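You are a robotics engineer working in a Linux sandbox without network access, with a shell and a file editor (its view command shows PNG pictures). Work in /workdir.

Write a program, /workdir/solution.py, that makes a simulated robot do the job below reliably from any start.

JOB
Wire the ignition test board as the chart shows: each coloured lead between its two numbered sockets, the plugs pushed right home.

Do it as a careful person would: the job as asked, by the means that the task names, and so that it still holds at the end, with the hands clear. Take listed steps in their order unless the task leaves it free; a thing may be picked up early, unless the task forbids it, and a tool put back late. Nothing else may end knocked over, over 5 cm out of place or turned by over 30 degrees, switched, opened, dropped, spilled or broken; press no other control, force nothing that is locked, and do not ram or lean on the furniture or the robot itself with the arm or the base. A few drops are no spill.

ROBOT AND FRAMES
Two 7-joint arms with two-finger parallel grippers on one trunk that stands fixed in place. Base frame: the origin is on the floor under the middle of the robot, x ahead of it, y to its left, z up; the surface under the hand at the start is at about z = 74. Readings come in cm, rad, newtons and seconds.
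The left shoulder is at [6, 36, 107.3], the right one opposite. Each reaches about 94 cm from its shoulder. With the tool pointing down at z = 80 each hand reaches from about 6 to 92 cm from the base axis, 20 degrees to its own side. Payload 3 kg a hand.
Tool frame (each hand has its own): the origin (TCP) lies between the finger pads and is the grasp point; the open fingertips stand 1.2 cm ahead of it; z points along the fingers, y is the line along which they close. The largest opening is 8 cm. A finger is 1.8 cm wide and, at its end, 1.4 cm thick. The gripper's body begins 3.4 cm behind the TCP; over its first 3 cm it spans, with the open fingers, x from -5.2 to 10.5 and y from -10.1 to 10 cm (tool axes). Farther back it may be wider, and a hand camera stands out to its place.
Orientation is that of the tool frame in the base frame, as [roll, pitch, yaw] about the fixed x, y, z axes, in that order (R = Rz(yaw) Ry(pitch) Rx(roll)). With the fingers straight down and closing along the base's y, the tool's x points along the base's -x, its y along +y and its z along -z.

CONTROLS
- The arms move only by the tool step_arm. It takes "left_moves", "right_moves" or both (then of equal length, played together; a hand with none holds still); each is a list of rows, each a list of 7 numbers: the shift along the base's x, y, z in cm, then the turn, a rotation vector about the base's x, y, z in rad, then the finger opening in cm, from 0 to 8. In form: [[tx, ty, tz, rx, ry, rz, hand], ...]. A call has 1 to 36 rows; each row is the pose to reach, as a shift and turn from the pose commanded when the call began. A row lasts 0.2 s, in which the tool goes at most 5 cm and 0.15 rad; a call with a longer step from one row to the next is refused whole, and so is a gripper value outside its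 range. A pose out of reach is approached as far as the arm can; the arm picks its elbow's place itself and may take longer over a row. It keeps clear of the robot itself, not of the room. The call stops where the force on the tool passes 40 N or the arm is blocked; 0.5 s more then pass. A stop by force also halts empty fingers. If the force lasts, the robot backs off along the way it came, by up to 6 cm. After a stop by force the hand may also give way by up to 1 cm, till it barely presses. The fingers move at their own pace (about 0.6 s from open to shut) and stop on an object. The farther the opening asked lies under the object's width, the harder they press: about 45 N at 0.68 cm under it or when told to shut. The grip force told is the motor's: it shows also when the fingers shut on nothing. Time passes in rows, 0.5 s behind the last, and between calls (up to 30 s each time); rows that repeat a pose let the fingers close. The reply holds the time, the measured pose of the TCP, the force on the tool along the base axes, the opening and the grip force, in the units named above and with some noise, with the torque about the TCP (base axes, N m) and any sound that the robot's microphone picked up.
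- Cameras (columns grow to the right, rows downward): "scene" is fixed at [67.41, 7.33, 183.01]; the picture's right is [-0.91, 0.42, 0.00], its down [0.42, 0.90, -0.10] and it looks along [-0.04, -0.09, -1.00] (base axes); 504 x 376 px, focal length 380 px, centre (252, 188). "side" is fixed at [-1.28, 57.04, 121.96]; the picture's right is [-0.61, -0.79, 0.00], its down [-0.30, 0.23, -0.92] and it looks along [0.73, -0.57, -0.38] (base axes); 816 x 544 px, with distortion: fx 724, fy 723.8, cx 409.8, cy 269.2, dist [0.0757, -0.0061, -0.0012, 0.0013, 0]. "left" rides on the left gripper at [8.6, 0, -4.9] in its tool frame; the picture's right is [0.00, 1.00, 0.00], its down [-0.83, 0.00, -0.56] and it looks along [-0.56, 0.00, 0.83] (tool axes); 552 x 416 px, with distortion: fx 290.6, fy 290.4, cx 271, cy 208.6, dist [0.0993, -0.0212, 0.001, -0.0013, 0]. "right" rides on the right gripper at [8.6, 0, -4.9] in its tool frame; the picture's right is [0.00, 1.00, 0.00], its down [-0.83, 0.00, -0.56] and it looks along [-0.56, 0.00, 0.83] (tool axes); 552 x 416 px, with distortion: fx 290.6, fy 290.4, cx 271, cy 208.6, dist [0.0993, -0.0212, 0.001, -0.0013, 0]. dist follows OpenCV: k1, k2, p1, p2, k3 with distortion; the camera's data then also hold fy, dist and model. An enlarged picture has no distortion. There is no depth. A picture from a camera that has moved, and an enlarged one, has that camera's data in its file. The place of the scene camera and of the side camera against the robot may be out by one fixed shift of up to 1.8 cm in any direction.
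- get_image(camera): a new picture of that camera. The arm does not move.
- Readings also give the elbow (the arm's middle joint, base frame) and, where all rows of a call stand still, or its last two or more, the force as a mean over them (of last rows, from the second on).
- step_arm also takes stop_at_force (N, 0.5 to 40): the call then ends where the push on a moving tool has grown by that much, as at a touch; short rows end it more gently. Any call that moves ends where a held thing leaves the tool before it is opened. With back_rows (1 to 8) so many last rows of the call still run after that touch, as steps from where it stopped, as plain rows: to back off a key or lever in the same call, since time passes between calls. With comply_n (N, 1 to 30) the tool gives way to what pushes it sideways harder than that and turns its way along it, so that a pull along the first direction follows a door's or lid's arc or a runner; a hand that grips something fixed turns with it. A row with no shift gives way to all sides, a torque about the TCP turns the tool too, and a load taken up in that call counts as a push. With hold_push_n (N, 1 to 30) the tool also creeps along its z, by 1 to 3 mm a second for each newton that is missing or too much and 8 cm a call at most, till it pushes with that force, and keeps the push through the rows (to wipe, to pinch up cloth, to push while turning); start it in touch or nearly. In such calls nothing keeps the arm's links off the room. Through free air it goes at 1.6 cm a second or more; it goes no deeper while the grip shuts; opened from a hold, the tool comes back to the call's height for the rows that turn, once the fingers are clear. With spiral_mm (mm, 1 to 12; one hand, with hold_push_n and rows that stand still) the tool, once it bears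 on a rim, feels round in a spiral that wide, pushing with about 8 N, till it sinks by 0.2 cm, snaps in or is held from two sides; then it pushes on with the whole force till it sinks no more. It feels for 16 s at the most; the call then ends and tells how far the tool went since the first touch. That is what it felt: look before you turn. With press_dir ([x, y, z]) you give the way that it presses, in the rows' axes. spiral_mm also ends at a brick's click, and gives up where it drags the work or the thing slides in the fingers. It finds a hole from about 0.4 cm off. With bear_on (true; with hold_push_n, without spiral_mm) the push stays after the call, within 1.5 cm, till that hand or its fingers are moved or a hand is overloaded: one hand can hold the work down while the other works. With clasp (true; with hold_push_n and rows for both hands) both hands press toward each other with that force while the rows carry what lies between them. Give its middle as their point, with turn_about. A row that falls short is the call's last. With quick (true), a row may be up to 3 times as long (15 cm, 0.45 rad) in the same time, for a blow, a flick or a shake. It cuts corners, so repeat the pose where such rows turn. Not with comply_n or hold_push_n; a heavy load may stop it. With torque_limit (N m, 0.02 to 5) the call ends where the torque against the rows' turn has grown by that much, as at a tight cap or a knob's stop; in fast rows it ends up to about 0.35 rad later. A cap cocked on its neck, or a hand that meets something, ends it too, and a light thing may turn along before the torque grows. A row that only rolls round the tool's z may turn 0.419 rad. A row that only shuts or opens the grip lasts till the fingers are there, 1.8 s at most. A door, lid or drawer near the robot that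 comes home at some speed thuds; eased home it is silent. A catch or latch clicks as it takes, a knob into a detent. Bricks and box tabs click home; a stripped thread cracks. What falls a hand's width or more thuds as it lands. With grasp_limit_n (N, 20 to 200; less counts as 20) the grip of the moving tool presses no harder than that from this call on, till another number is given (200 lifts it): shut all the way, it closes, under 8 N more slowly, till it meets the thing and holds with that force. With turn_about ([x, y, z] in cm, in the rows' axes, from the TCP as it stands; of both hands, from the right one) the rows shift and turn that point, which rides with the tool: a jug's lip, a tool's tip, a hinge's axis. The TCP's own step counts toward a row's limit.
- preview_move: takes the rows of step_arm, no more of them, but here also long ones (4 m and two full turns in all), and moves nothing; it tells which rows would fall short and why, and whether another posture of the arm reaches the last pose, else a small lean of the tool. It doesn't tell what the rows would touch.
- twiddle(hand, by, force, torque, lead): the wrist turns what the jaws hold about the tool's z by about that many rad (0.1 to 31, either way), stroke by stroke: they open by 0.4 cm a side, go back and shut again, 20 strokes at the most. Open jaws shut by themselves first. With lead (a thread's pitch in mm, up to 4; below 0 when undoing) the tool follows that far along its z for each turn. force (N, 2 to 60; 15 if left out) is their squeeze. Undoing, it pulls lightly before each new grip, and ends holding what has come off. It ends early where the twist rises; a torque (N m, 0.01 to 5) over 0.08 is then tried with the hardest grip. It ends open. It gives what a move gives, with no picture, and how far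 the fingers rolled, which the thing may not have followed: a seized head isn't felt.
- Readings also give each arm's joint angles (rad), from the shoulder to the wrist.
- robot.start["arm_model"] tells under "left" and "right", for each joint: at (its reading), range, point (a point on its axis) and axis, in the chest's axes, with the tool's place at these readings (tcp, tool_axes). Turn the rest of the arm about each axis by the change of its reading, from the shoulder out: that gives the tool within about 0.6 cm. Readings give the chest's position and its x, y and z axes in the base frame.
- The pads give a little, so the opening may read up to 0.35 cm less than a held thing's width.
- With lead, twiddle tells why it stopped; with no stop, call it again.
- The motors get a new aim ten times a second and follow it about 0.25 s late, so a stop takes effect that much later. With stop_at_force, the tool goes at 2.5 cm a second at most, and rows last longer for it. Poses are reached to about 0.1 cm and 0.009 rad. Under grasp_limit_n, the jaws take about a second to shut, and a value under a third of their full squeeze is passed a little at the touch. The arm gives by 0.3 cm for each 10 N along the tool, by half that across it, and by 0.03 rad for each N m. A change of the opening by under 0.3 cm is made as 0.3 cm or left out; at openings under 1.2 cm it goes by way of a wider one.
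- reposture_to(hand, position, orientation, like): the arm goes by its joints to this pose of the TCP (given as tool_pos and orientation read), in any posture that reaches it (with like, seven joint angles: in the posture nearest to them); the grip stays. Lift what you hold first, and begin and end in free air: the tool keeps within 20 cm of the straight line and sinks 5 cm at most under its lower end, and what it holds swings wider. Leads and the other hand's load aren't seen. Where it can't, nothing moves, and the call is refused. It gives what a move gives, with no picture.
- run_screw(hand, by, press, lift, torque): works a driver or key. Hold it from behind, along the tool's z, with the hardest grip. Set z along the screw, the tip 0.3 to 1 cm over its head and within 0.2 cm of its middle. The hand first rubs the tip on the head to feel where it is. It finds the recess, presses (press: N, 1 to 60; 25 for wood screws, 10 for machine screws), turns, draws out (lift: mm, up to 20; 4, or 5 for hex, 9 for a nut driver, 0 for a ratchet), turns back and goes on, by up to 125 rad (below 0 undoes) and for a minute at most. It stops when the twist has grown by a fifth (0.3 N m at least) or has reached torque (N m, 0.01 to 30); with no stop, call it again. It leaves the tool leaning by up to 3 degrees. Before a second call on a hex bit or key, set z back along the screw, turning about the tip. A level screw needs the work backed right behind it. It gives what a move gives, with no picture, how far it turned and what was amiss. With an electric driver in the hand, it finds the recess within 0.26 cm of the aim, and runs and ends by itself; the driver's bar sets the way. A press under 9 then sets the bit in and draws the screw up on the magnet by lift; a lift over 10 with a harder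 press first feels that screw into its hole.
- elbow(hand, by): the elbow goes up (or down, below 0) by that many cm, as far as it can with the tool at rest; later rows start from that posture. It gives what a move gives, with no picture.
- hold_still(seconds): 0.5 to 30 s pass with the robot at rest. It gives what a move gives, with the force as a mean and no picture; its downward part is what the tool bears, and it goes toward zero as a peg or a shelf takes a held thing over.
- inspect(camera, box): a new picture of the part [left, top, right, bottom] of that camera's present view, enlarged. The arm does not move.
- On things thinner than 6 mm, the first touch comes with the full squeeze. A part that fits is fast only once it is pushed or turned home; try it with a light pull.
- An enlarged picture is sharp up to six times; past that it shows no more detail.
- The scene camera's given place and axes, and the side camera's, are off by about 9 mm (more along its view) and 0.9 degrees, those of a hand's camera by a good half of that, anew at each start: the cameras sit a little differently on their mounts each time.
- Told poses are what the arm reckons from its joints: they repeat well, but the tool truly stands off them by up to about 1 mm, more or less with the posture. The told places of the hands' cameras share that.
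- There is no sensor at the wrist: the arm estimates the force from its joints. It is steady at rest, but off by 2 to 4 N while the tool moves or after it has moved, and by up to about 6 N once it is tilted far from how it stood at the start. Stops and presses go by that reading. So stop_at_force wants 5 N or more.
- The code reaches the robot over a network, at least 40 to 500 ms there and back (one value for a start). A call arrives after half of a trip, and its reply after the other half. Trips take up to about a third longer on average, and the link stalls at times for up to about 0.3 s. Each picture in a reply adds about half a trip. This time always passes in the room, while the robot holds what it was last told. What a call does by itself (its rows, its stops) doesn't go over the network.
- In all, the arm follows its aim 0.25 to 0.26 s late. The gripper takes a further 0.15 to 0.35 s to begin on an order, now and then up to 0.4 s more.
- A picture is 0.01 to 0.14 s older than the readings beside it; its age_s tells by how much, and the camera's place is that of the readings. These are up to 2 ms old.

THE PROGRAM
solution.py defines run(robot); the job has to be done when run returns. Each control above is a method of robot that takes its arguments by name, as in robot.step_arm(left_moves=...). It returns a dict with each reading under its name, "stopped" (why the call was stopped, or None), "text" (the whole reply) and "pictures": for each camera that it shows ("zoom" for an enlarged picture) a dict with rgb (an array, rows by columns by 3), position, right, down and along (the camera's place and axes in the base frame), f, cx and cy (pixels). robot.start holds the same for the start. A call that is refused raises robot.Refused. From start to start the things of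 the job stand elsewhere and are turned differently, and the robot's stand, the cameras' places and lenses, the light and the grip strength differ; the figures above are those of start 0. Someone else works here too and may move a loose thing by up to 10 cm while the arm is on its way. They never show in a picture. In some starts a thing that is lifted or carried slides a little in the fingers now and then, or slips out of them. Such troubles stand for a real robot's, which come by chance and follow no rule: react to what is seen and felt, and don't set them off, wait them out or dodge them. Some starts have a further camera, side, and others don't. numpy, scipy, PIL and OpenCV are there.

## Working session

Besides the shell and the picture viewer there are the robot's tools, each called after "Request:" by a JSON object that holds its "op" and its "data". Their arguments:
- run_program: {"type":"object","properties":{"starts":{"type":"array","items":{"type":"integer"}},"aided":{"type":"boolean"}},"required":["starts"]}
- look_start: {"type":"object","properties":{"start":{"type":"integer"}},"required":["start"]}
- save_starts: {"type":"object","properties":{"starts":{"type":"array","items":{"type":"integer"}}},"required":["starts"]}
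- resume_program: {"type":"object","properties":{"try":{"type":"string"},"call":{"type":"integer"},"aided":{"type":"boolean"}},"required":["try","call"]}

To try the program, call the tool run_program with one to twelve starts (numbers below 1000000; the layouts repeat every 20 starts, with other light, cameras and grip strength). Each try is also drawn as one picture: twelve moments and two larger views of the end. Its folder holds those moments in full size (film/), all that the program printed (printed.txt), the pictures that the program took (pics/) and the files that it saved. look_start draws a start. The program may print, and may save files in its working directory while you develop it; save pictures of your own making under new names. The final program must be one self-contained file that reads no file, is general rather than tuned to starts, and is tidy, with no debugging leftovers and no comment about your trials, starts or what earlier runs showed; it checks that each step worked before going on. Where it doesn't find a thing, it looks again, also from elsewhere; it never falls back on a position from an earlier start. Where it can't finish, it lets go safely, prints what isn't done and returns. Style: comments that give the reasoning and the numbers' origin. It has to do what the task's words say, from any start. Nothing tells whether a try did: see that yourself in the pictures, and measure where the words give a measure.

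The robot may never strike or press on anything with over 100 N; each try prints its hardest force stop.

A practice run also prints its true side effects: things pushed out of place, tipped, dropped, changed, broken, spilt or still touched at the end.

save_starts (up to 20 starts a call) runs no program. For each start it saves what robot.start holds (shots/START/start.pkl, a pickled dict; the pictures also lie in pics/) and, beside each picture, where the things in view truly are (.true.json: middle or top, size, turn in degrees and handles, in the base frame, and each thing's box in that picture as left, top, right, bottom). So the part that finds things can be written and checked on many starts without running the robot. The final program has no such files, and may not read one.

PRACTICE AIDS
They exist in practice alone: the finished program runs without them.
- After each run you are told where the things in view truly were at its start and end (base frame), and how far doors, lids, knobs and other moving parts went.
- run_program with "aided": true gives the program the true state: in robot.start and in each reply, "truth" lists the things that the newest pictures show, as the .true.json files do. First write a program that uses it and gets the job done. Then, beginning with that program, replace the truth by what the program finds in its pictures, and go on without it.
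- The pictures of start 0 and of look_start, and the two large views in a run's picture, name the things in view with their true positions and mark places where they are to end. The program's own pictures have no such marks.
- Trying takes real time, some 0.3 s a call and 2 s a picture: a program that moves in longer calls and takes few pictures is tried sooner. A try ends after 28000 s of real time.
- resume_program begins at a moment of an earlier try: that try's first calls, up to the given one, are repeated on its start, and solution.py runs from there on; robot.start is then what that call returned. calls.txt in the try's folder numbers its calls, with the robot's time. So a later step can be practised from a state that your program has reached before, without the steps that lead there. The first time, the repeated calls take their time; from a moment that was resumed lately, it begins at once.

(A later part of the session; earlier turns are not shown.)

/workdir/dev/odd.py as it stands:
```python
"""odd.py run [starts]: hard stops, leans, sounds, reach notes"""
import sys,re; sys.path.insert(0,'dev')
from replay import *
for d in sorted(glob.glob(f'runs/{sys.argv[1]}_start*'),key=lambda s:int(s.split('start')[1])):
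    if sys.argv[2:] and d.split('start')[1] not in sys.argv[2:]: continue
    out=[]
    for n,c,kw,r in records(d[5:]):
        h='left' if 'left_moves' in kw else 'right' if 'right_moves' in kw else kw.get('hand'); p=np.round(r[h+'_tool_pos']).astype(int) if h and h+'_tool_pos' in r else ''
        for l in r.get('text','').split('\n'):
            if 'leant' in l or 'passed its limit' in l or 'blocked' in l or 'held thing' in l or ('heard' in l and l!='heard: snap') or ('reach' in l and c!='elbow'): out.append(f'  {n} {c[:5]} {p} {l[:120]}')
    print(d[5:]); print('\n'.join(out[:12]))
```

```bash
cd /workdir && ls runs | tail -12 && for d in runs/019_start*; do echo == $d; cat $d/my.txt | cut -c1-220 | head -30; done; python3 dev/odd.py 019
```

```text
016_start1008
016_start1010
016_start1014
016_start1016
016_start1018
016_start1019
017_start1008
018_start1018
019_start0
019_start1
019_start3
019_start4
== runs/019_start0
[4 7s] down [0.84, -0.496, -0.986, 2.679, -0.565, 0.838, 0.316]
[5 8s] at (56, 40, 86) [0.833, 0.379, -0.871, 2.367, 0.534, 0.597, -0.459]
[6 10s] up [0.693, 0.325, -0.737, 2.377, 0.419, 0.562, -0.379]
[6 10s] unwind left [0.693, 0.325, -0.737, 2.377, 0.419, 0.562, -0.379]
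[7 11s] near [0.674, -0.398, -0.801, 2.658, -0.4, 0.801, 0.195]
[8 13s] unwound [0.033, 0.0, -0.126, 2.618, 0.003, 0.525, -0.098] 0.027
[8 13s] []
[10 17s] down [1.014, -0.668, -1.157, 2.662, -0.78, 0.948, 0.473]
[11 18s] at (58, 40, 86) [1.941, -0.628, -2.04, 2.258, -0.845, 0.775, 0.494]
[12 20s] up [2.714, -0.297, -2.805, 2.318, -0.178, 0.553, 0.049]
[13 21s] dn [2.405, -0.351, -2.51, 2.309, -0.375, 0.583, 0.187]
[14 23s] at (44, 40, 98) [2.318, 0.494, -2.391, 2.707, 0.449, 0.852, -0.44]
[15 24s] up [2.721, 0.391, -2.812, 2.717, 0.176, 0.799, -0.236]
[16 25s] dn [2.529, 0.421, -2.611, 2.709, 0.284, 0.824, -0.318]
[16 25s] unwind left [2.529, 0.421, -2.611, 2.709, 0.284, 0.824, -0.318]
[17 26s] near [2.431, 0.344, -2.512, 2.663, 0.293, 0.78, -0.318]
[18 31s] unwound [0.175, 0.0, -0.267, 2.621, 0.003, 0.52, -0.093] 0.042
[18 31s] []
[20 34s] down [0.634, -0.396, -0.771, 2.695, -0.4, 0.78, 0.188]
[21 35s] at (58, 40, 86) [0.682, 0.384, -0.731, 2.302, 0.466, 0.604, -0.403]
[21 35s] unwind left [0.682, 0.384, -0.731, 2.302, 0.466, 0.604, -0.403]
[22 37s] near [0.712, -0.412, -0.836, 2.655, -0.431, 0.81, 0.227]
[23 39s] unwound [0.031, -0.002, -0.126, 2.621, 0.007, 0.522, -0.101] 0.058
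[23 39s] []
cpu 0.1
== runs/019_start1
[4 8s] down [0.834, -0.492, -0.977, 2.679, -0.567, 0.836, 0.319]
[5 10s] at (56, -40, 86) [2.026, -0.449, -2.154, 2.354, -0.649, 0.639, 0.374]
[6 11s] up [2.32, -0.316, -2.436, 2.381, -0.387, 0.553, 0.194]
[6 11s] unwind right [2.32, -0.316, -2.436, 2.381, -0.387, 0.553, 0.194]
[7 13s] near [2.311, 0.382, -2.382, 2.658, 0.365, 0.796, -0.374]
[8 18s] unwound [0.244, 0.0, -0.337, 2.618, 0.0, 0.525, -0.089] 0.029
[8 18s] []
[10 22s] down [1.026, -0.681, -1.168, 2.658, -0.792, 0.958, 0.476]
[11 23s] at (58, -40, 86) [1.81, -0.567, -1.932, 2.347, -0.805, 0.749, 0.466]
[12 25s] up [2.171, -0.298, -2.285, 2.388, -0.384, 0.585, 0.183]
[13 26s] dn [2.033, -0.358, -2.154, 2.381, -0.506, 0.614, 0.269]
[14 28s] at (44, -40, 98) [2.138, 0.59, -2.213, 2.686, 0.599, 0.925, -0.55]
[15 30s] up [2.463, 0.436, -2.543, 2.704, 0.33, 0.834, -0.347]
[16 31s] dn [2.335, 0.478, -2.412, 2.698, 0.421, 0.86, -0.415]
[16 31s] unwind right [2.335, 0.478, -2.412, 2.698, 0.421, 0.86, -0.415]
[17 32s] near [2.279, 0.387, -2.354, 2.651, 0.379, 0.808, -0.387]
[18 37s] unwound [0.173, 0.0, -0.264, 2.62, 0.005, 0.525, -0.094] 0.042
[18 37s] ['hardest press of base, trunk or arm so far: 72 N', 'stops so far: 1']
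[20 40s] down [0.628, -0.396, -0.766, 2.697, -0.401, 0.775, 0.188]
[21 42s] at (58, -40, 86) [0.77, 0.244, -0.827, 2.41, 0.318, 0.59, -0.307]
[21 42s] unwind right [0.77, 0.244, -0.827, 2.41, 0.318, 0.59, -0.307]
[22 44s] near [0.695, -0.396, -0.815, 2.649, -0.403, 0.81, 0.206]
[23 46s] unwound [0.002, 0.0, -0.093, 2.62, -0.005, 0.524, -0.089] 0.046
[23 46s] ['hardest press of base, trunk or arm so far: 72 N', 'stops so far: 2, the hardest at 40 N']
cpu 0.1
== runs/019_start3
[4 7s] down [0.84, -0.492, -0.984, 2.677, -0.557, 0.838, 0.309]
[5 9s] at (56, -40, 86) [0.824, 0.374, -0.86, 2.37, 0.518, 0.59, -0.44]
[6 10s] up [0.681, 0.321, -0.724, 2.381, 0.403, 0.555, -0.36]
[6 10s] unwind right [0.681, 0.321, -0.724, 2.381, 0.403, 0.555, -0.36]
[7 11s] near [0.667, -0.396, -0.791, 2.656, -0.389, 0.803, 0.188]
[8 13s] unwound [-0.003, 0.002, -0.089, 2.618, -0.003, 0.525, -0.091] 0.064
[8 13s] []
[10 16s] down [1.021, -0.677, -1.162, 2.66, -0.777, 0.955, 0.469]
[11 19s] at (58, -40, 86) [1.939, -0.62, -2.044, 2.269, -0.846, 0.757, 0.492]
[12 20s] up [2.321, -0.372, -2.429, 2.311, -0.435, 0.588, 0.223]
[13 21s] dn [2.183, -0.428, -2.295, 2.3, -0.559, 0.623, 0.309]
[14 23s] at (44, -40, 98) [2.171, 0.557, -2.248, 2.686, 0.55, 0.906, -0.511]
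[15 25s] up [2.688, 0.389, -2.777, 2.71, 0.187, 0.805, -0.237]
[16 26s] dn [2.494, 0.426, -2.576, 2.705, 0.305, 0.827, -0.326]
[16 26s] unwind right [2.494, 0.426, -2.576, 2.705, 0.305, 0.827, -0.326]
[17 27s] near [2.386, 0.351, -2.466, 2.655, 0.307, 0.791, -0.332]
[18 32s] unwound [0.208, 0.003, -0.3, 2.615, 0.005, 0.529, -0.096] 0.072
[18 32s] []
[20 34s] down [0.644, -0.403, -0.784, 2.698, -0.412, 0.775, 0.202]
[21 35s] at (58, -40, 86) [0.7, 0.389, -0.749, 2.3, 0.471, 0.606, -0.407]
[21 35s] unwind right [0.7, 0.389, -0.749, 2.3, 0.471, 0.606, -0.407]
[22 37s] near [0.735, -0.421, -0.862, 2.653, -0.44, 0.819, 0.229]
[23 39s] unwound [0.033, 0.003, -0.124, 2.618, -0.002, 0.524, -0.091] 0.102
[23 39s] []
cpu 0.1
== runs/019_start4
[4 8s] down [0.85, -0.51, -0.998, 2.679, -0.581, 0.845, 0.328]
[5 9s] at (56, -40, 86) [1.977, -0.49, -2.105, 2.346, -0.717, 0.668, 0.414]
[6 11s] up [2.505, -0.276, -2.609, 2.386, -0.279, 0.536, 0.117]
[6 11s] unwind right [2.505, -0.276, -2.609, 2.386, -0.279, 0.536, 0.117]
[7 13s] near [2.33, 0.37, -2.407, 2.656, 0.347, 0.794, -0.356]
[8 18s] unwound [0.159, 0.0, -0.253, 2.618, -0.002, 0.529, -0.096] 0.036
[8 18s] []
[10 21s] down [1.014, -0.663, -1.157, 2.66, -0.773, 0.948, 0.475]
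[11 24s] at (58, -40, 86) [1.943, -0.611, -2.051, 2.272, -0.836, 0.745, 0.492]
[12 25s] up [2.318, -0.372, -2.428, 2.311, -0.428, 0.586, 0.216]
[13 27s] dn [2.199, -0.421, -2.311, 2.302, -0.536, 0.616, 0.29]
[14 29s] at (44, -40, 98) [2.176, 0.557, -2.25, 2.69, 0.546, 0.904, -0.511]
[15 31s] up [2.765, 0.382, -2.855, 2.716, 0.141, 0.801, -0.206]
[16 32s] dn [2.492, 0.429, -2.571, 2.709, 0.305, 0.826, -0.33]
[16 32s] unwind right [2.492, 0.429, -2.571, 2.709, 0.305, 0.826, -0.33]
[17 33s] near [2.398, 0.347, -2.478, 2.655, 0.307, 0.789, -0.326]
[18 38s] unwound [0.134, 0.0, -0.227, 2.62, 0.0, 0.525, -0.096] 0.044
[18 38s] []
[20 41s] down [0.602, -0.38, -0.738, 2.695, -0.368, 0.771, 0.169]
[21 43s] at (58, -40, 86) [0.653, 0.367, -0.7, 2.311, 0.429, 0.585, -0.37]
[21 43s] unwind right [0.653, 0.367, -0.7, 2.311, 0.429, 0.585, -0.37]
[22 45s] near [0.651, -0.386, -0.778, 2.658, -0.379, 0.796, 0.18]
[23 47s] unwound [0.002, -0.002, -0.093, 2.623, -0.005, 0.517, -0.084] 0.028
[23 47s] []
cpu 0.1
019_start0

019_start1
  11 step_ [ 56 -40  88] the right wrist leant on something, up to 92 N
  11 step_ [ 56 -40  88] stopped in row 4 (right hand): the arm was blocked; the commanded pose is now the measured one
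  12 elbow [ 56 -40  88] the right wrist leant on something, up to 32 N
  13 elbow [ 56 -40  88] the right wrist leant on something, up to 16 N
  14 step_ [ 44 -40  98] the right wrist leant on something, up to 10 N
  21 step_ [ 55 -40  88] the right wrist leant on something, up to 44 N
  21 step_ [ 55 -40  88] stopped in row 4 (right hand): the force on the tool passed its limit at 40 N (the readings are from after the stop); th
  22 step_ [ 46 -40  97] the right wrist leant on something, up to 12 N
019_start3

019_start4
```

```bash
cd /workdir && wc -l src/*.py && cat dev/x7.py && cat dev/build.sh
```

```text
  443 src/a_base.py
  177 src/b_survey.py
   88 src/c_chart.py
   95 src/d_room.py
  154 src/e_find.py
  170 src/f_pick.py
   97 src/g_turn.py
  317 src/h_insert.py
  141 src/i_main.py
 1682 total

def run(robot):
    hands = [Hand(robot, "left", 1), Hand(robot, "right", -1)]
    hands[0].other, hands[1].other = hands[1], hands[0]
    for hand in hands: hand.move(hand.pose.shifted((-5, 0, 0)), hand.home())
    hand = hands[int(robot.start['left_tool_pos'][0] * 100) % 2]; y = 40 * hand.side
    for k, (by, path) in enumerate(((-3, [(56, y, 86)]), (-6, [(58, y, 86), (44, y, 98)]), (-1.5, [(58, y, 86)]))):
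        hand.move(Frame((45, y, 96), tool_axes(0)))
        hand.call(robot.elbow, hand=hand.name, by=by); note('down', hand.joints)
        for p in path:
            with contextlib.suppress(Trouble): hand.move(Frame(p, tool_axes(0)))
            note('at', p, hand.joints)
            if k < 2:
                hand.call(robot.elbow, hand=hand.name, by=25); note('up', hand.joints)
                if len(path) > 1: hand.call(robot.elbow, hand=hand.name, by=-1); note('dn', hand.joints)
        hand.unwind(y, 0.6)
        note([l for l in hand.reading['text'].split('\n') if not l.startswith(('left_','right_','chest','t:','left joints','right joints'))])
#!/bin/sh
# usage: build.sh [extra files]  -> solution.py with the development hook
cd /workdir && cat src/*.py "$@" dev/hook.py > solution.py && python3 -m py_compile solution.py
```

```bash
cd /workdir && cat src/a_base.py
```

```text
"""Wires the ignition test board as its chart shows."""
import collections
import contextlib
import functools
import itertools

import cv2
import numpy as np
from scipy.optimize import least_squares, linear_sum_assignment
from scipy.sparse.csgraph import dijkstra
from scipy.spatial.distance import cdist
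from scipy.spatial.transform import Rotation

UP = np.array([0.0, 0.0, 1.0])


class Trouble(Exception):
    """A step did not work; the caller decides whether to try again."""


class OutOfReach(Trouble):
    """The arm fell short of a pose."""


# ---------------------------------------------------------------- geometry

def turn(axis, degrees):
    return Rotation.from_euler(axis, degrees, degrees=True).as_matrix()


def tool_axes(yaw, lean=0.0):
    """Axes of a tool whose camera looks along the heading `yaw` (degrees).

    With lean 0 the fingers point straight down. A positive lean swings them
    toward the heading and lowers the camera, a negative one raises it.
    """
    return turn("z", yaw) @ turn("y", -lean) @ np.diag([-1.0, 1.0, -1.0])


def yaw_and_lean(pose):
    yaw = heading(pose.axes[:, 1]) - 90
    return yaw, np.degrees(np.arctan2(pose.axes[:, 2] @ level(yaw), -pose.axes[2, 2]))


def unit(v):
    v = np.asarray(v, float)
    return v / np.maximum(np.linalg.norm(v, axis=-1, keepdims=True), 1e-9)


def dot(a, b):
    return np.sum(a * b, axis=-1)


def heading(v):
    return np.degrees(np.arctan2(v[1], v[0]))


def level(degrees):
    """Horizontal unit vectors with these headings."""
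    angle = np.radians(degrees)
    return np.stack([np.cos(angle), np.sin(angle), 0 * angle], axis=-1)


class Frame:
    """A place and three axes, given in the base frame."""

    def __init__(self, origin, axes):
        self.origin = np.array(origin, float)
        self.axes = np.array(axes, float)

    def to_base(self, points):
        return np.asarray(points, float) @ self.axes.T + self.origin

    def to_local(self, points):
        return (np.asarray(points, float) - self.origin) @ self.axes

    def shifted(self, by):
        return Frame(self.origin + by, self.axes)

    @staticmethod
    def placing(local_point, at, axes):
        """The frame with these axes that has its point `local_point` at `at`."""
        return Frame(np.asarray(at, float) - axes @ np.asarray(local_point, float), axes)


def grid(xs, ys, z=0.0):
    """Points of a plane as an array of len(xs) rows and len(ys) columns."""
    x, y = np.meshgrid(xs, ys, indexing="ij")
    return np.stack([x, y, np.full(x.shape, z)], axis=-1)


def disc(outer, inner=-1.0):
    """Structuring element: a disc or a ring, radii in pixels."""
    reach = np.arange(-int(outer), int(outer) + 1)
    r = np.hypot(*np.meshgrid(reach, reach))
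    return ((r <= outer) & (r > inner)).astype(np.uint8)


def corners(low, high):
    return np.array(list(itertools.product(*zip(low, high))), float)


def wrap(degrees, middle=0.0):
    """The same angle within half a turn of `middle`."""
    return (degrees - middle + 180) % 360 - 180 + middle


def ramp(value, low, high):
    return np.clip((value - low) / (high - low), 0, 1)


def climb(score, start, steps, rounds, reach=2):
    """Best parameters near `start` and their score, by a grid that halves each round.

    `score` rates many parameter rows at once.
    """
    best, steps = np.array(start, float), np.array(steps, float)
    for _ in range(rounds):
        offsets = np.array(list(itertools.product(range(-reach, reach + 1), repeat=len(best))))
        trials = best + offsets * steps
        values = score(trials)
        best, steps, reach = trials[values.argmax()], steps / 2, min(reach, 2)
    return best, values.max()


# ---------------------------------------------------------------- pictures

HUES = ("red", "blue", "yellow", "green")
COLOURS = HUES + ("white", "black")


def hue_maps(relative):
    """Likeness to each hue and to no hue at all, and the log brightness.

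    Colours come relative to the cream of the socket blocks, which takes out the
    camera's cast. In log(R/G), log(G/B) the wood then lies at (0.17, 0.2), red at
    (0.9, 0), blue (-0.35, -0.6), yellow (0.1, 0.9), green (-0.7, 0.4), and white and
    black near (-0.04, -0.08). The limits lie about half way between.
    """
    logs = np.log(relative + 0.04).astype(np.float32)
    u, v = logs[..., 0] - logs[..., 1], logs[..., 1] - logs[..., 2]
    return {"red": ramp(u - abs(v), 0.25, 0.6),
            "blue": ramp(-v - 0.3 * u, 0.3, 0.5),
            "yellow": ramp(v - abs(u - 0.1), 0.3, 0.58),
            "green": ramp(v - 2 * u, 0.3, 0.7) * ramp(-u, 0.1, 0.25),
            "plain": 1 - ramp(np.hypot(u + 0.04, v + 0.08), 0.17, 0.29)}, logs.mean(axis=-1)


class View:
    """A hand camera's picture, with the error of the camera's mount taken out."""

    def __init__(self, picture, hand):
        self.rgb = picture["rgb"].astype(np.float32)
        told = np.array([picture["right"], picture["down"], picture["along"]], float).T
        self.told = Frame(picture["position"], Rotation.from_matrix(told).as_matrix())
        self.focal = np.array([picture["f"], picture.get("fy", picture["f"])])
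        self.centre = np.array([picture["cx"], picture["cy"]])
        self.dist = np.array(picture.get("dist", np.zeros(5)), float)
        self.hand, self.tool, self.opening = hand, hand.pose, hand.width
        self.correct(hand.mount_error)

    def correct(self, error):
        self.camera = Frame(self.told.to_base(error[:3]),
                            self.told.axes @ Rotation.from_rotvec(error[3:]).as_matrix())

    def project(self, points):
        """Pixels of base-frame points; far outside the picture for those not in view."""
        q = self.camera.to_local(points)
        depth = np.maximum(q[..., 2], 1e-6)
        x, y = q[..., 0] / depth, q[..., 1] / depth
        r2 = np.minimum(x * x + y * y, 2.5)  # the lens polynomial folds back farther out
        k1, k2, p1, p2, k3 = self.dist
        radial = 1 + r2 * (k1 + r2 * (k2 + r2 * k3))
        bent = np.stack([x * radial + 2 * p1 * x * y + p2 * (r2 + 2 * x * x),
                         y * radial + 2 * p2 * x * y + p1 * (r2 + 2 * y * y)], axis=-1)
        return np.where(r2[..., None] < 2.5, bent * self.focal + self.centre, -1e4)

    def sample(self, image, points):
        """Values of `image` (laid out like the picture) at these points; NaN outside."""
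        pixels = self.project(points).astype(np.float32)
        flat = pixels.reshape(-1, 2)
        padded = np.pad(flat, ((0, -len(flat) % 256), (0, 0))).reshape(-1, 256, 2)
        values = cv2.remap(image, padded, None, cv2.INTER_LINEAR, borderValue=(np.nan,) * 4)
        return values.reshape(-1, *image.shape[2:])[:len(flat)].reshape(
            pixels.shape[:-1] + image.shape[2:])

    def without_fingers(self, image):
        """A copy of `image` with NaN where the camera's own fingers are."""
        hidden = np.zeros(image.shape[:2], np.uint8)
        for side in (-1, 1):
            inner = self.opening / 2 - 0.2
            finger = np.vstack([corners((-1.1, inner, 1.4), (1.1, inner + 1.9, -0.7)),
                                corners((-1.4, inner, -2.2), (1.4, inner + 3.1, -3.4))])
            pixels = self.project(self.tool.to_base(finger * (1, side, 1)))
            pixels = pixels[pixels[:, 0] > -1e3].astype(np.int32)
            cv2.fillConvexPoly(hidden, cv2.convexHull(pixels), 1)
        result = image.copy()
        result[hidden > 0] = np.nan
        return result

    def grey(self):
        return self.without_fingers(self.rgb.mean(axis=2))

    def tints(self):
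        """For each lead colour and for "wood", how much each pixel looks like it, 0 to 1."""
        relative = (self.rgb / self.hand.cream).astype(np.float32)
        hues, light = hue_maps(relative)
        wood = 1.001 - np.max(list(hues.values()), axis=0)

        def of_wood(image):     # white and black count against the wood near by
            return cv2.blur(image * wood, (121, 121)) / cv2.blur(wood, (121, 121))

        light -= of_wood(light)
        # Blur takes the plain hue from a thin white cord, but leaves it bright. Shaded wood
        # is as dark as a glint on black plastic, but keeps half of its red over its blue.
        warmth = relative[..., 0] - 0.887 * relative[..., 2]
        warmth /= np.maximum(of_wood(warmth), 0.02)
        plain, hueless = hues.pop("plain"), 1 - np.max(list(hues.values()), axis=0)
        hues.update(white=np.maximum(plain * ramp(light, 0.1, 0.35), hueless * ramp(light, 0.35, 0.7)),
                    black=hueless * ramp(warmth, 0.57, 0.25) * ramp(light, 0.2, -0.1), wood=wood)
        return {name: self.without_fingers(cv2.GaussianBlur(image, (0, 0), 0.7))
                for name, image in hues.items()}


# ---------------------------------------------------------------- the robot

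ROW_SHIFT = 4.5     # cm a row; the robot allows 5
ROW_TURN = 0.135    # rad a row; the robot allows 0.15
ROW_ROLL = 0.35     # rad a row about the fingers' own axis; the robot allows 0.419
CARRY = 3.0         # cm a row with a lead in the hand; faster would whip its far end about
MAX_ROWS = 36
SHOULDER = np.array([6.0, 36.0, 107.3])
# How near to its shoulder the wrist can come before the elbow joint is at its stop: with
# the fingers on the bench, and at the worst height. Nearer, the arm lurches or sticks.
NEAREST_REACH, NEAREST_WRIST = 28.0, 31.5
FINGERTIP = 1.2                         # ahead of the grasp point
CAMERA = np.array([8.6, 0.0, -4.9])     # in the tool frame
WRIST = np.array([0.0, 0.0, -21.0])


class Hand:
    """One arm with its gripper and camera. `side` is 1 for the left, -1 for the right."""

    def __init__(self, robot, name, side):
        self.robot, self.name, self.side = robot, name, side
        self.shoulder = SHOULDER * (1, side, 1)
        self.reading = robot.start
        self.opening = min(8.0, self.width)
        self.mount_error = np.zeros(6)
        self.cream = np.full(3, 200.0)  # how its camera sees the socket blocks
        self.other = None
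        self.heard_pop = False          # the sound of a plug that leaves its socket
        self.view = View(robot.start["pictures"][name], self)

    @property
    def pose(self):
        return Frame(self.reading[self.name + "_tool_pos"],
                     Rotation.from_euler("xyz", self.reading[self.name + "_orientation"]).as_matrix())

    @property
    def width(self):
        return self.reading[self.name + "_width"]

    @property
    def force(self):
        return np.array(self.reading[self.name + "_contact_force"])

    @property
    def joints(self):
        return self.reading[self.name + "_joint angles"]

    def heard(self, sound):
        return any(line.startswith("heard") and sound in line
                   for line in self.reading["text"].splitlines())

    def call(self, control, **arguments):
        try:
            self.reading = self.other.reading = control(**arguments)
        except self.robot.Refused as refusal:
            raise Trouble(f"{self.name} hand: {refusal}") from refusal
        if self.heard("pop"):
            self.heard_pop = True
            note("POP", self.pose.origin, self.width)
        return self.reading

    def check_reached(self, goal):
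        if "out of reach" in self.reading["text"] and self.distance_to(goal) > 0.5:
            raise OutOfReach(f"the {self.name} hand cannot reach {np.round(goal.origin)}")

    def path(self, targets, speed):
        """Poses, one a row, along straight lines through the targets."""
        poses, last = [], self.pose
        for target in targets:
            shift = target.origin - last.origin
            spin = Rotation.from_matrix(target.axes @ last.axes.T).as_rotvec()
            rolls = not shift.any() and np.allclose(target.axes[:, 2], last.axes[:, 2])
            count = max(1, int(np.ceil(max(
                np.linalg.norm(shift) / speed,
                np.linalg.norm(spin) / (ROW_ROLL if rolls else ROW_TURN)))))
            poses += [Frame(last.origin + shift * k / count,
                            Rotation.from_rotvec(spin * k / count).as_matrix() @ last.axes)
                      for k in range(1, count + 1)]
            last = target
        return poses

    def rows(self, poses):
        start = self.pose
        return [[*map(float, pose.origin - start.origin),
                 *map(float, Rotation.from_matrix(pose.axes @ start.axes.T).as_rotvec()),
                 float(self.opening)] for pose in poses]

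    def move(self, *targets, opening=None, speed=ROW_SHIFT):
        """Goes through the targets in free air; raises Trouble if it does not get there."""
        if opening is not None:
            self.opening = opening
        poses = self.path(targets, speed)
        while poses:
            rows = self.rows(poses[:MAX_ROWS])
            # A row's turn is a rotation vector, which flips over at half a turn.
            rows = rows[:1] + list(itertools.takewhile(
                lambda row: np.linalg.norm(row[3:6]) < 2.9, rows[1:]))
            reply = self.call(self.robot.step_arm, **{self.name + "_moves": rows})
            goal, poses = poses[len(rows) - 1], poses[len(rows):]
            if reply["stopped"]:
                raise Trouble(f"{self.name} hand: {reply['stopped']}")
            self.check_reached(goal)
            if poses:
                poses = self.path(poses[:1], ROW_SHIFT) + poses[1:]

    def reach(self, place):
        return np.linalg.norm((place - self.shoulder)[:2])

    def cramp(self, pose):
        """By how much a pose folds the arm up too tightly."""
        return max(0.0, NEAREST_WRIST - self.reach(pose.to_base(WRIST)))

    def eased(self, pose):
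        """The pose with the lean nearest to its own that does not cramp the arm."""
        yaw, lean = yaw_and_lean(pose)
        return min((Frame(pose.origin, tool_axes(yaw, lean + change))
                    for change in sorted(range(-20, 11), key=abs)), key=self.cramp)

    def easiest_yaw(self, place):
        """The middle of the wrist's range there; it turns 164 degrees either way."""
        return heading(place - self.shoulder) - 45 * self.side

    def wrist_turn(self, pose):
        return abs(wrap(yaw_and_lean(pose)[0] - self.easiest_yaw(pose.origin)))

    def travel(self, *targets, **options):
        """Like move, but the wrist turns the way round that its range allows."""
        def values(pose):
            yaw, lean = yaw_and_lean(pose)
            return np.array([*pose.origin, wrap(yaw, self.easiest_yaw(pose.origin)), lean])

        poses = []
        for start, end in itertools.pairwise(map(values, (self.pose, *targets))):
            parts = int(abs(end - start)[3:].max() / 50) + 1
            poses += [Frame(step[:3], tool_axes(*step[3:]))
                      for step in np.linspace(start, end, parts + 1)[1:]]
        self.move(*poses, **options)

    def raise_elbow(self):
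        """The arm lets its elbow stray aside, which winds it up; this puts it back on top."""
        aside = unit(np.cross(UP, self.pose.to_base(WRIST) - self.shoulder))
        off = (self.reading[self.name + "_elbow"] - self.shoulder) @ aside
        # Past a quarter turn of the third joint, the way up would wind it further.
        if abs(off) > 5 and abs(self.joints[2]) < 1.4:
            with contextlib.suppress(Trouble):
                self.call(self.robot.elbow, hand=self.name, by=25)
            note("elbow", self.name, off, (self.reading[self.name + "_elbow"] - self.shoulder) @ aside, self.joints)

    def unwind(self, y, limit):
        """Turns the first and third joints back if they have crept against each other.

        They do that whenever the upper arm swings past the vertical, and in the end they
        run into their stops. The tool strays least if the cure starts near the place where
        the upper arm is upright, and ends there. By the arm's model that is 43.3 cm from
        the shoulder and 18.3 cm below it, with the joints as given below.
        """
        aside = y - self.shoulder[1]
        first = float(np.arcsin(aside / 43.3))
        pose = Frame(self.shoulder + (43.3 * np.cos(first), aside, -18.3), tool_axes(0))
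        for above in (8, 5):
            if abs(self.joints[2]) > limit:
                note("unwind", self.name, self.joints)
                (self.travel if abs(self.pose.axes[2, 1]) < 0.5 else self.move)(
                    pose.shifted((-3, 0, above)), speed=CARRY)
                note("near", self.joints)
                with contextlib.suppress(Trouble):
                    self.call(self.robot.reposture_to, hand=self.name, position=pose.origin.tolist(),
                              orientation=Rotation.from_matrix(pose.axes).as_euler("xyz").tolist(),
                              like=[first, 0.0, 0.0, 2.62, 0.0, 0.52, first])
                note("unwound", self.joints, self.distance_to(pose))

    def distance_to(self, target):
        """How far the hand is from a pose; a turn counts as its arc at 5 cm."""
        spin = Rotation.from_matrix(target.axes @ self.pose.axes.T).magnitude()
        return max(np.linalg.norm(target.origin - self.pose.origin), 5 * spin)

    def settle(self, target, within=0.05):
        """A move ends some 0.1 cm off; repeating it takes that out."""
        for _ in range(2):
            if self.distance_to(target) > within:
                self.move(target)

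    def grip(self, opening):
        self.opening = opening
        still = [0.0] * 6 + [float(opening)]
        self.call(self.robot.step_arm, **{self.name + "_moves": [still, still]})
        return self.width

    def feel(self, *targets, force, step=0.5):
        """Moves slowly through the targets; True if that force stopped it on the way."""
        poses = self.path(targets, step)[:MAX_ROWS]
        reply = self.call(self.robot.step_arm, stop_at_force=force,
                          **{self.name + "_moves": self.rows(poses)})
        if not reply["stopped"]:
            self.check_reached(poses[-1])
        return bool(reply["stopped"])

    def look(self):
        picture = self.robot.get_image(camera=self.name)["pictures"][self.name]
        self.view = View(picture, self)
        return self.view

    def zoom(self, point, span):
        """An enlarged picture that is `span` cm high at that point."""
        last = self.view
        last.correct(self.mount_error)
        point = last.tool.to_base(self.pose.to_local(point))  # the camera rides with the tool
        size = np.array(last.rgb.shape[1::-1], float)
        scale = span * last.focal[1] / last.camera.to_local(point)[2] / size[1]
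        half = size * np.clip(scale, 1 / 6, 0.9) / 2
        middle = np.clip(last.project(point), half, size - half - 1)
        box = [int(v) for v in (*(middle - half), *(middle + half))]
        return View(self.robot.inspect(camera=self.name, box=box)["pictures"]["zoom"], self)

    def home(self):
        """In front of its own shoulder, clear of the bench and of the other arm."""
        return Frame((42, 40 * self.side, 102), tool_axes(0))
```

```bash
cd /workdir && cat src/b_survey.py src/c_chart.py src/d_room.py
```

```text
# ---------------------------------------------------------------- the board

# The board's make, measured in pictures. Its frame has the origin in the mouth of
# socket 9, x toward the chart and y to the left.
SOCKETS = {1: (8, 16.2), 2: (8, 12.8), 3: (8, 9.4), 4: (9.8, -1.7), 5: (8, -13.2),
           6: (0, 14.5), 7: (0, 11.1), 8: (0, 3.4), 9: (0, 0), 10: (0, -3.4),
           11: (0, -6.8), 12: (0, -13.2)}
HOLES = np.array([(*xy, 0.0) for xy in SOCKETS.values()])
SOCKET_HEIGHT = 4.0                         # above the bench
PLATE = ((-3.0, -18.4), (17.8, 18.8))       # low and high corner
BLOCK = ((-2.7, -1.7), (1.3, 1.7))          # the cream block round each hole


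def rough_board(view, bench_z):
    """The board's frame to about a centimetre, from the pattern of cream blocks."""
    step = 0.4
    xs, ys = np.arange(15, 90, step), np.arange(-55, 55, step)
    plan = view.sample(view.grey(), grid(xs, ys, bench_z + SOCKET_HEIGHT))
    plan = np.nan_to_num(plan, nan=np.nanmedian(plan))
    reach = np.arange(-24, 24, step)
    middle = np.array([4.0, 0.0, 0.0])
    best = (0.0, None)
    for yaw in range(-45, 46, 3):
        local = (grid(reach, reach) @ turn("z", yaw) + middle)[..., :2]
        plate = np.all((local > PLATE[0]) & (local < (12, PLATE[1][1])), axis=-1)
        beside = local[..., None, :] - HOLES[:, :2]
        cream = np.all((beside > BLOCK[0]) & (beside < BLOCK[1]), axis=-1).any(axis=-1)
        pattern = ((cream - cream[plate].mean()) * plate).astype(np.float32)
        # Normalised by the picture's spread over the plate alone.
        total, mean, square = (cv2.filter2D(image, -1, kernel) for image, kernel in (
            (plan, pattern), (plan, plate / plate.sum()), (plan * plan, plate / plate.sum())))
        match = total / np.sqrt(np.maximum(square - mean * mean, 100)
                                * plate.sum() * np.sum(pattern ** 2))
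        i, j = np.unravel_index(match.argmax(), match.shape)
        if match[i, j] > best[0]:
            best = (match[i, j], Frame.placing(middle, (xs[i], ys[j], bench_z + SOCKET_HEIGHT),
                                               turn("z", yaw)))
    note("rough", best[0])
    return best[1] if best[0] > 0.45 else None


def spot_contrast(plan, step, radius):
    """How much darker a full disc is than the whole ring round it, from 0 to 1.

    Strokes of print are too thin to fill the disc, or they cross the ring.
    """
    plan = np.nan_to_num(plan, nan=0.0)
    inside = cv2.dilate(plan, disc(0.45 * radius / step))
    ring = cv2.erode(plan, disc(2.0 * radius / step, 1.6 * radius / step))
    return np.maximum(ring - inside, 0) / np.maximum(ring, 30)


def hole_middle(view, guess, search):
    """Middle of the socket hole near `guess`, in that level plane, or None."""
    step = 0.025
    reach = np.arange(-search - 0.7, search + 0.7, step)
    points = guess + grid(reach, reach)
    plan = view.sample(view.grey(), points)
    contrast = spot_contrast(cv2.GaussianBlur(plan, (0, 0), 1), step, 0.33)
    away = np.linalg.norm(points - guess, axis=-1)
    contrast[away > search] = 0
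    if contrast.max() < 0.15:
        return None
    middle = points[contrast > 0.7 * contrast.max()].mean(axis=0)
    for _ in range(3):
        away = np.linalg.norm(points - middle, axis=-1)
        cream = np.nanmedian(plan[(away > 0.5) & (away < 0.65)])
        inside = np.nanmedian(plan[away < 0.2])
        # Saturating early keeps glints on the metal rim from pulling the middle aside.
        dark = np.nan_to_num(np.clip(2 * (cream - plan) / (cream - inside) - 0.4, 0, 1))
        dark *= away < 0.5
        if not dark.any():
            return None
        middle = np.average(points.reshape(-1, 3), axis=0, weights=dark.ravel())
    return middle


def see_holes(view, board):
    """(socket index, pixel) of the holes in a picture, the board being known roughly."""
    step, search = 0.06, 2.5
    xs, ys = np.arange(-4, 14, step), np.arange(-18, 21, step)
    plan = view.sample(view.grey(), board.to_base(grid(xs, ys)))
    contrast = cv2.dilate(spot_contrast(plan, step, 0.33), disc(0.4 / step))
    # One shift has to explain all the holes, so that none is taken for its neighbour.
    n = int(search / step)
    cells = np.round((HOLES[:, :2] - (xs[0], ys[0])) / step).astype(int)
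    votes = sum(contrast[i - n:i + n + 1, j - n:j + n + 1] for i, j in cells)
    votes = cv2.GaussianBlur(votes, (0, 0), 0.2 / step)
    shift = (np.array(np.unravel_index(votes.argmax(), votes.shape)) - n) * step
    middles = [hole_middle(view, board.to_base(hole + (*shift, 0)), 0.7) for hole in HOLES]
    return [(index, view.project(middle)) for index, middle in enumerate(middles)
            if middle is not None]


def adjust(board, sightings, hands):
    """Fits the board's frame and both camera mounts to all sightings of the holes."""
    def unpack(x):
        for hand, error in zip(hands, x[4:].reshape(-1, 6)):
            hand.mount_error = error.copy()
        return Frame(x[:3], turn("z", x[3]))

    def misses(x):
        holes = unpack(x).to_base(HOLES)
        parts = []
        for view, seen in sightings:
            view.correct(view.hand.mount_error)
            indices, pixels = zip(*seen)
            parts.append((view.project(holes[list(indices)]) - pixels).ravel())
        # The task gives the mounts' error as about 0.5 cm and 0.5 degrees.
        prior = x[4:] / np.tile([0.5] * 3 + [0.009] * 3, len(hands))
        return np.concatenate(parts + [0.3 * prior])

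    first = np.concatenate([board.origin, [heading(board.axes[:, 0])]]
                           + [hand.mount_error for hand in hands])
    fit = least_squares(misses, first, loss="soft_l1", f_scale=0.5, x_scale="jac")
    return unpack(fit.x), np.sqrt(np.mean(np.minimum(fit.fun ** 2, 4)))


# Tool place over the board (x, y toward the hand's own side, z), yaw and lean of the
# pictures that calibrate a camera. Only wide turns about two axes tell the mount's
# offset from the board's place.
CALIBRATION_POSES = [((4, 0, 20), 0, -28), ((3, 7, 13), 0, 10), ((5, -3, 14), 55, 0),
                     ((5, 4, 16), -60, -10), ((6, 12, 14), -105, 0)]


def feel_bench(hand, board):
    """The bench's height, by a touch on the long socket block; pictures leave it 0.1 cm out."""
    pose = Frame(board.to_base((-0.7, -1.7, FINGERTIP)), tool_axes(30 * hand.side))
    hand.move(pose.shifted(14 * UP), pose.shifted(2 * UP), pose.shifted(0.6 * UP), opening=0.5)
    hand.feel(pose.shifted(-0.6 * UP), force=6, step=0.1)
    felt = hand.pose.origin[2] - pose.origin[2] - 0.03  # the hand gives way by that much
    note("felt", felt, hand.pose.origin[2])
    hand.move(pose.shifted(14 * UP), hand.home(), opening=8)
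    return board.origin[2] - SOCKET_HEIGHT + (felt if abs(felt) < 0.25 else 0)


def survey_board(hands):
    """Finds the board, and calibrates both hand cameras on its holes."""
    bench_z = 74.0  # as the task states; the fit below refines it
    board = None
    for y, lean in ((0, -10), (15, -20), (-15, -20), (0, 5)):
        hands[0].move(Frame((36, y, 108), tool_axes(0, lean)), opening=8)
        board = rough_board(hands[0].look(), bench_z)
        if board is not None:
            break
    if board is None:
        raise Trouble("the board is not to be seen")

    views = []
    for nudge in (0, 3):
        for hand in hands:
            for (x, y, z), yaw, lean in CALIBRATION_POSES:
                pose = Frame(board.to_base((x, (y + nudge) * hand.side, z + nudge)),
                             tool_axes(yaw * hand.side, lean))
                hand.move(pose, pose)
                views.append(hand.look())
            hand.move(hand.home())
        # A mount that is far out hides some holes at first; each fit brings more in.
        for _ in range(3):
            for view in views:
                view.correct(view.hand.mount_error)
            sightings = [(view, see_holes(view, board)) for view in views]
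            sightings = [(view, seen) for view, seen in sightings if len(seen) >= 3]
            if sightings:
                board, error = adjust(board, sightings, hands)
        counts = [sum(len(seen) for view, seen in sightings if view.hand is hand)
                  for hand in hands]
        note("board", board.origin, heading(board.axes[:, 0]), counts, error, [hand.mount_error for hand in hands])
        if min(counts) >= 30 and error < 0.8:  # pixels; the arm's own error makes up to 0.5
            for hand in hands:
                cream = np.vstack([view.sample(view.rgb, board.to_base(HOLES + (0.8, 0.8, 0)))
                                   for view in views if view.hand is hand])
                # The darker ones, since a camera may be at its limit on the brightest.
                hand.cream = np.nanpercentile(cream, 25, axis=0)
            return board
    raise Trouble("the board's sockets could not be made out")

# ---------------------------------------------------------------- the chart

# The chart's frame has the origin in the middle of its foot, x up the sheet and y to
# the left. Its diagram is a plan of the board with a dot for each socket. The sizes
# are measured in pictures.
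CHART_SIZE = (30.0, 42.0)
CHART_LEAN = 18
WALL_BEHIND_CHART = 11.2    # the chart stands against the wall
DOTS = HOLES * (0.915, 1, 0) + (13.8, -0.37, 0)
AROUND = level(np.arange(0, 360, 45))


def chart_frame(x, y, yaw, bench_z):
    return Frame((x, y, bench_z), turn("z", yaw) @ turn("y", CHART_LEAN - 90))


def dot_contrast(view, grey, places, axes):
    """How much darker than the paper round them dots at these places are, from 0 to 1."""
    inside, ring = (view.sample(grey, places[..., None, :] + radius * AROUND[1::2] @ axes.T)
                    for radius in (0.27, 0.85))  # slantwise, where no line leaves a dot
    return np.nan_to_num(np.clip(1 - inside.mean(axis=-1) / ring.min(axis=-1), 0, 1))


def find_chart(view, board):
    """The chart's frame, from the pattern of its dots, or None."""
    grey = cv2.GaussianBlur(view.grey(), (0, 0), 1)
    bench_z = board.origin[2] - SOCKET_HEIGHT

    def score(trials):
        values = np.zeros(len(trials))
        for yaw in np.unique(trials[:, 2]):
            these = trials[:, 2] == yaw
            chart = chart_frame(0, 0, yaw, bench_z)
            places = chart.to_base(DOTS) + (trials[these] * (1, 1, 0))[:, None]
            values[these] = dot_contrast(view, grey, places, chart.axes).mean(axis=1)
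        return values

    behind = board.to_base((22, 0, 0))  # the search covers 7 cm round this, and 10 degrees
    best, value = climb(score, (*behind[:2], 0), (0.35, 0.35, 0.5), 3, reach=20)
    note("chart", best - (*behind[:2], 0), value)
    return chart_frame(*best, bench_z) if value > 0.35 else None


def line_colours(view, chart, dot_place):
    """How well each lead colour fits the line that leaves a dot of the diagram."""
    reach = np.arange(-1.2, 1.2, 0.04)
    patch = dot_place + grid(reach, reach)
    plan = np.nan_to_num(view.sample(view.grey(), chart.to_base(patch)), nan=255)
    round_dark = cv2.filter2D(plan, -1, disc(0.48 / 0.04).astype(np.float32))
    middle = patch.reshape(-1, 3)[round_dark.argmin()]
    paper = np.median(view.sample(view.rgb, chart.to_base(middle + 0.85 * AROUND[1::2])), axis=0)
    # Cuts across the four ways out, on both sides of the outline of the dot's box.
    # A dot's radius is 0.5 cm, and a line is 0.3 cm wide inside its casing.
    ways, across = AROUND[::2, None], np.roll(AROUND[::2], 1, axis=0)[:, None]
    cuts = np.stack([view.sample(view.rgb, chart.to_base(
        middle + ways * np.array([[0.65], [1.0]]) + across * offset))
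        for offset in np.arange(-7, 8) * 0.05]) / paper
    hues, light = hue_maps(cuts)
    core = light[6:9].mean(axis=0)
    casing = np.maximum(light[:6].min(axis=0), light[9:].min(axis=0))
    fits = {colour: hues[colour][6:9].mean(axis=0) for colour in HUES}
    plain = 1 - np.max(list(fits.values()), axis=0)
    fits["white"] = plain * ramp(core - casing, 0.05, 0.25) * ramp(core, -0.6, -0.3)
    fits["black"] = plain * ramp(-core, 0.4, 0.8)
    return np.nan_to_num([fits[colour].min(axis=1).max() for colour in COLOURS])


def read_chart(hands, board):
    """The chart's frame, and the two sockets of each colour."""
    for hand, x, z, lean in ((hands[0], 3, 22, 42), (hands[1], 2, 22, 42), (hands[1], 5, 20, 45)):
        pose = Frame(board.to_base((x, 0, z)), tool_axes(0, lean))
        hand.move(pose, pose)
        chart = find_chart(hand.look(), board)
        fits = np.zeros((len(DOTS), len(COLOURS)))
        if chart is not None:
            for half in (DOTS[:, 1] > 1, DOTS[:, 1] <= 1):
                view = hand.zoom(chart.to_base((DOTS[half].min(0) + DOTS[half].max(0)) / 2), 17)
                fits[half] = [line_colours(view, chart, place) for place in DOTS[half]]
        hand.move(hand.home())
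        # Each colour has two ends and each socket takes one.
        dots, ends = linear_sum_assignment(np.repeat(fits, 2, axis=1), maximize=True)
        note("fits", fits[dots, ends // 2].round(2), np.sort(fits, axis=1)[:, -2].round(2))
        if fits[dots, ends // 2].min() > 0.4:
            numbers = np.array(list(SOCKETS))
            return chart, {colour: [int(number) for number in numbers[ends // 2 == k]]
                           for k, colour in enumerate(COLOURS)}
    raise Trouble("the chart could not be read")

# ---------------------------------------------------------------- what is in the way

# The board's parts in its frame, measured in pictures: low corner, high corner, round?
BOARD_PARTS = [((*PLATE[0], -4), (*PLATE[1], -2.1), False),
               ((9.5, 8.8, -4), (17.5, 16.8, 0), True),         # stator
               ((1.5, 9.6, -4), (4.8, 16, 0), False),           # heat sink
               ((1.7, -5.8, -4), (6, 2.4, 0), False),           # ignition unit
               ((11.5, -6, -4), (17, 4, 1.2), False),           # coil
               ((9.6, -17.3, -4), (17.8, -9.1, 2.2), True),     # lamp
               ((2.2, -14.6, -4), (4.4, -11.8, 0.9), False)]    # button, with 0.5 cm to spare
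BOARD_PARTS += [(hole + (*BLOCK[0], -4), hole + (*BLOCK[1], 0), False) for hole in HOLES]
BENCH_DEPTH, BENCH_HALF_WIDTH = 38.0, 50.5      # from the wall, and from the chart's middle
NEAREST_X = 39.0                                # nearer, a raised arm folds up too tightly
SILL_DEPTH, SILL_HEIGHT = 10.0, 44.0            # the window sill over the bench


@functools.cache
def hand_shape(opening):
    """Balls (x, y, z, radius in the tool frame) that outline the gripper and wrist."""
    def sheet(xs, ys, z, radius=0.0):
        return [(x, y, z, radius) for x in xs for y in ys]

    balls = []
    for side in (-1, 1):
        for z, half, thick in ((1.2, 0.9, 1.5), (0.2, 0.9, 1.5), (-0.8, 1.0, 1.6), (-2.2, 1.2, 2.6)):
            balls += sheet((-half, 0, half), side * (opening / 2 + np.linspace(0, thick, 3)), z)
    for z in (-3.4, -6.0, -9.0):
        balls += sheet((-2, -1, 0, 1, 2), np.linspace(-10.2, 10.2, 21), z)
    for z in (-4.5, -8.4):
        balls += sheet((-5.2, -4), (-2.5, -1.2, 0, 1.2, 2.5), z)
    balls += [(9.3, 0, -6.3, 2.3)] + [(0, 0, z, 6.0) for z in (-14, -19, -24)]
    return np.array(balls)


# A plug that is home: who put it there, and where that hand saw the hole.
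Seat = collections.namedtuple("Seat", "hand colour hole")


class Bench:
    """Where the board, the chart and the wall are, and which sockets are filled."""

    def __init__(self, board, chart, z):
        self.board, self.chart, self.z = board, chart, z
        self.wall = chart.origin[0] + WALL_BEHIND_CHART
        # High up, the hand has to stay out from under the sill; it spans 11.5 cm from its middle.
        self.farthest_x = self.wall - SILL_DEPTH - 12
        self.seated = {}    # socket: Seat
        room = Frame((self.wall, chart.origin[1], self.z), np.eye(3))
        half = CHART_SIZE[1] / 2
        self.solids = [(board, *part) for part in BOARD_PARTS] + [
            (chart, (0, -half, -20), (CHART_SIZE[0], half, 0.3), False),
            (room, (0, -200, 0), (50, 200, 200), False),
            (room, (-SILL_DEPTH, -200, SILL_HEIGHT), (50, 200, 200), False)]

    def hole(self, socket):
        return self.board.to_base((*SOCKETS[socket], 0))

    def distance(self, points):
        """From each point to the nearest fixed thing or seated plug, but for the bench top."""
        # A seated plug has a body and a boot; the cord above them gives way.
        plugs = [(Frame(self.hole(socket), np.eye(3)), (-r, -r, 0), (r, r, top), True)
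                 for socket in self.seated for r, top in ((0.6, 2.7), (0.3, 3.5))]
        nearest = np.inf
        for frame, low, high, is_round in self.solids + plugs:
            half = np.subtract(high, low) / 2
            offset = abs(frame.to_local(points) - low - half)
            if is_round:
                offset[..., 0], offset[..., 1] = np.hypot(offset[..., 0], offset[..., 1]), 0
            outside = offset - half
            nearest = np.minimum(nearest, np.linalg.norm(np.maximum(outside, 0), axis=-1)
                                 + np.minimum(outside.max(axis=-1), 0))
        return nearest

    def clearance(self, poses, opening):
        """The least room round the hand in any of these poses."""
        balls = hand_shape(opening)
        return (self.distance(np.array([pose.to_base(balls[:, :3]) for pose in poses]))
                - balls[:, 3]).min()

    def is_bare(self, points):
        """Which points are over the bench top and beside everything that stands on it."""
        return ((self.distance(points) > 0.3) & (points[..., 0] > self.wall - BENCH_DEPTH)
                & (abs(points[..., 1] - self.chart.origin[1]) < BENCH_HALF_WIDTH))

    def beside(self, side, x, y, height):
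        """A place on one side of the board: from socket 9 ahead and outward, over the bench."""
        return np.array([self.board.origin[0] + x, self.board.origin[1] + side * y, self.z + height])

    def way_down(self, pose):
        """Poses from free air down to a pose on the bench."""
        x = pose.origin[0]
        shift = np.clip(x, NEAREST_X, self.farthest_x) - x
        return [pose.shifted((shift, 0, 16)), pose.shifted((shift, 0, 10)),
                pose.shifted((0.3 * shift, 0, 7)), pose.shifted((0, 0, 3.5)), pose]
```

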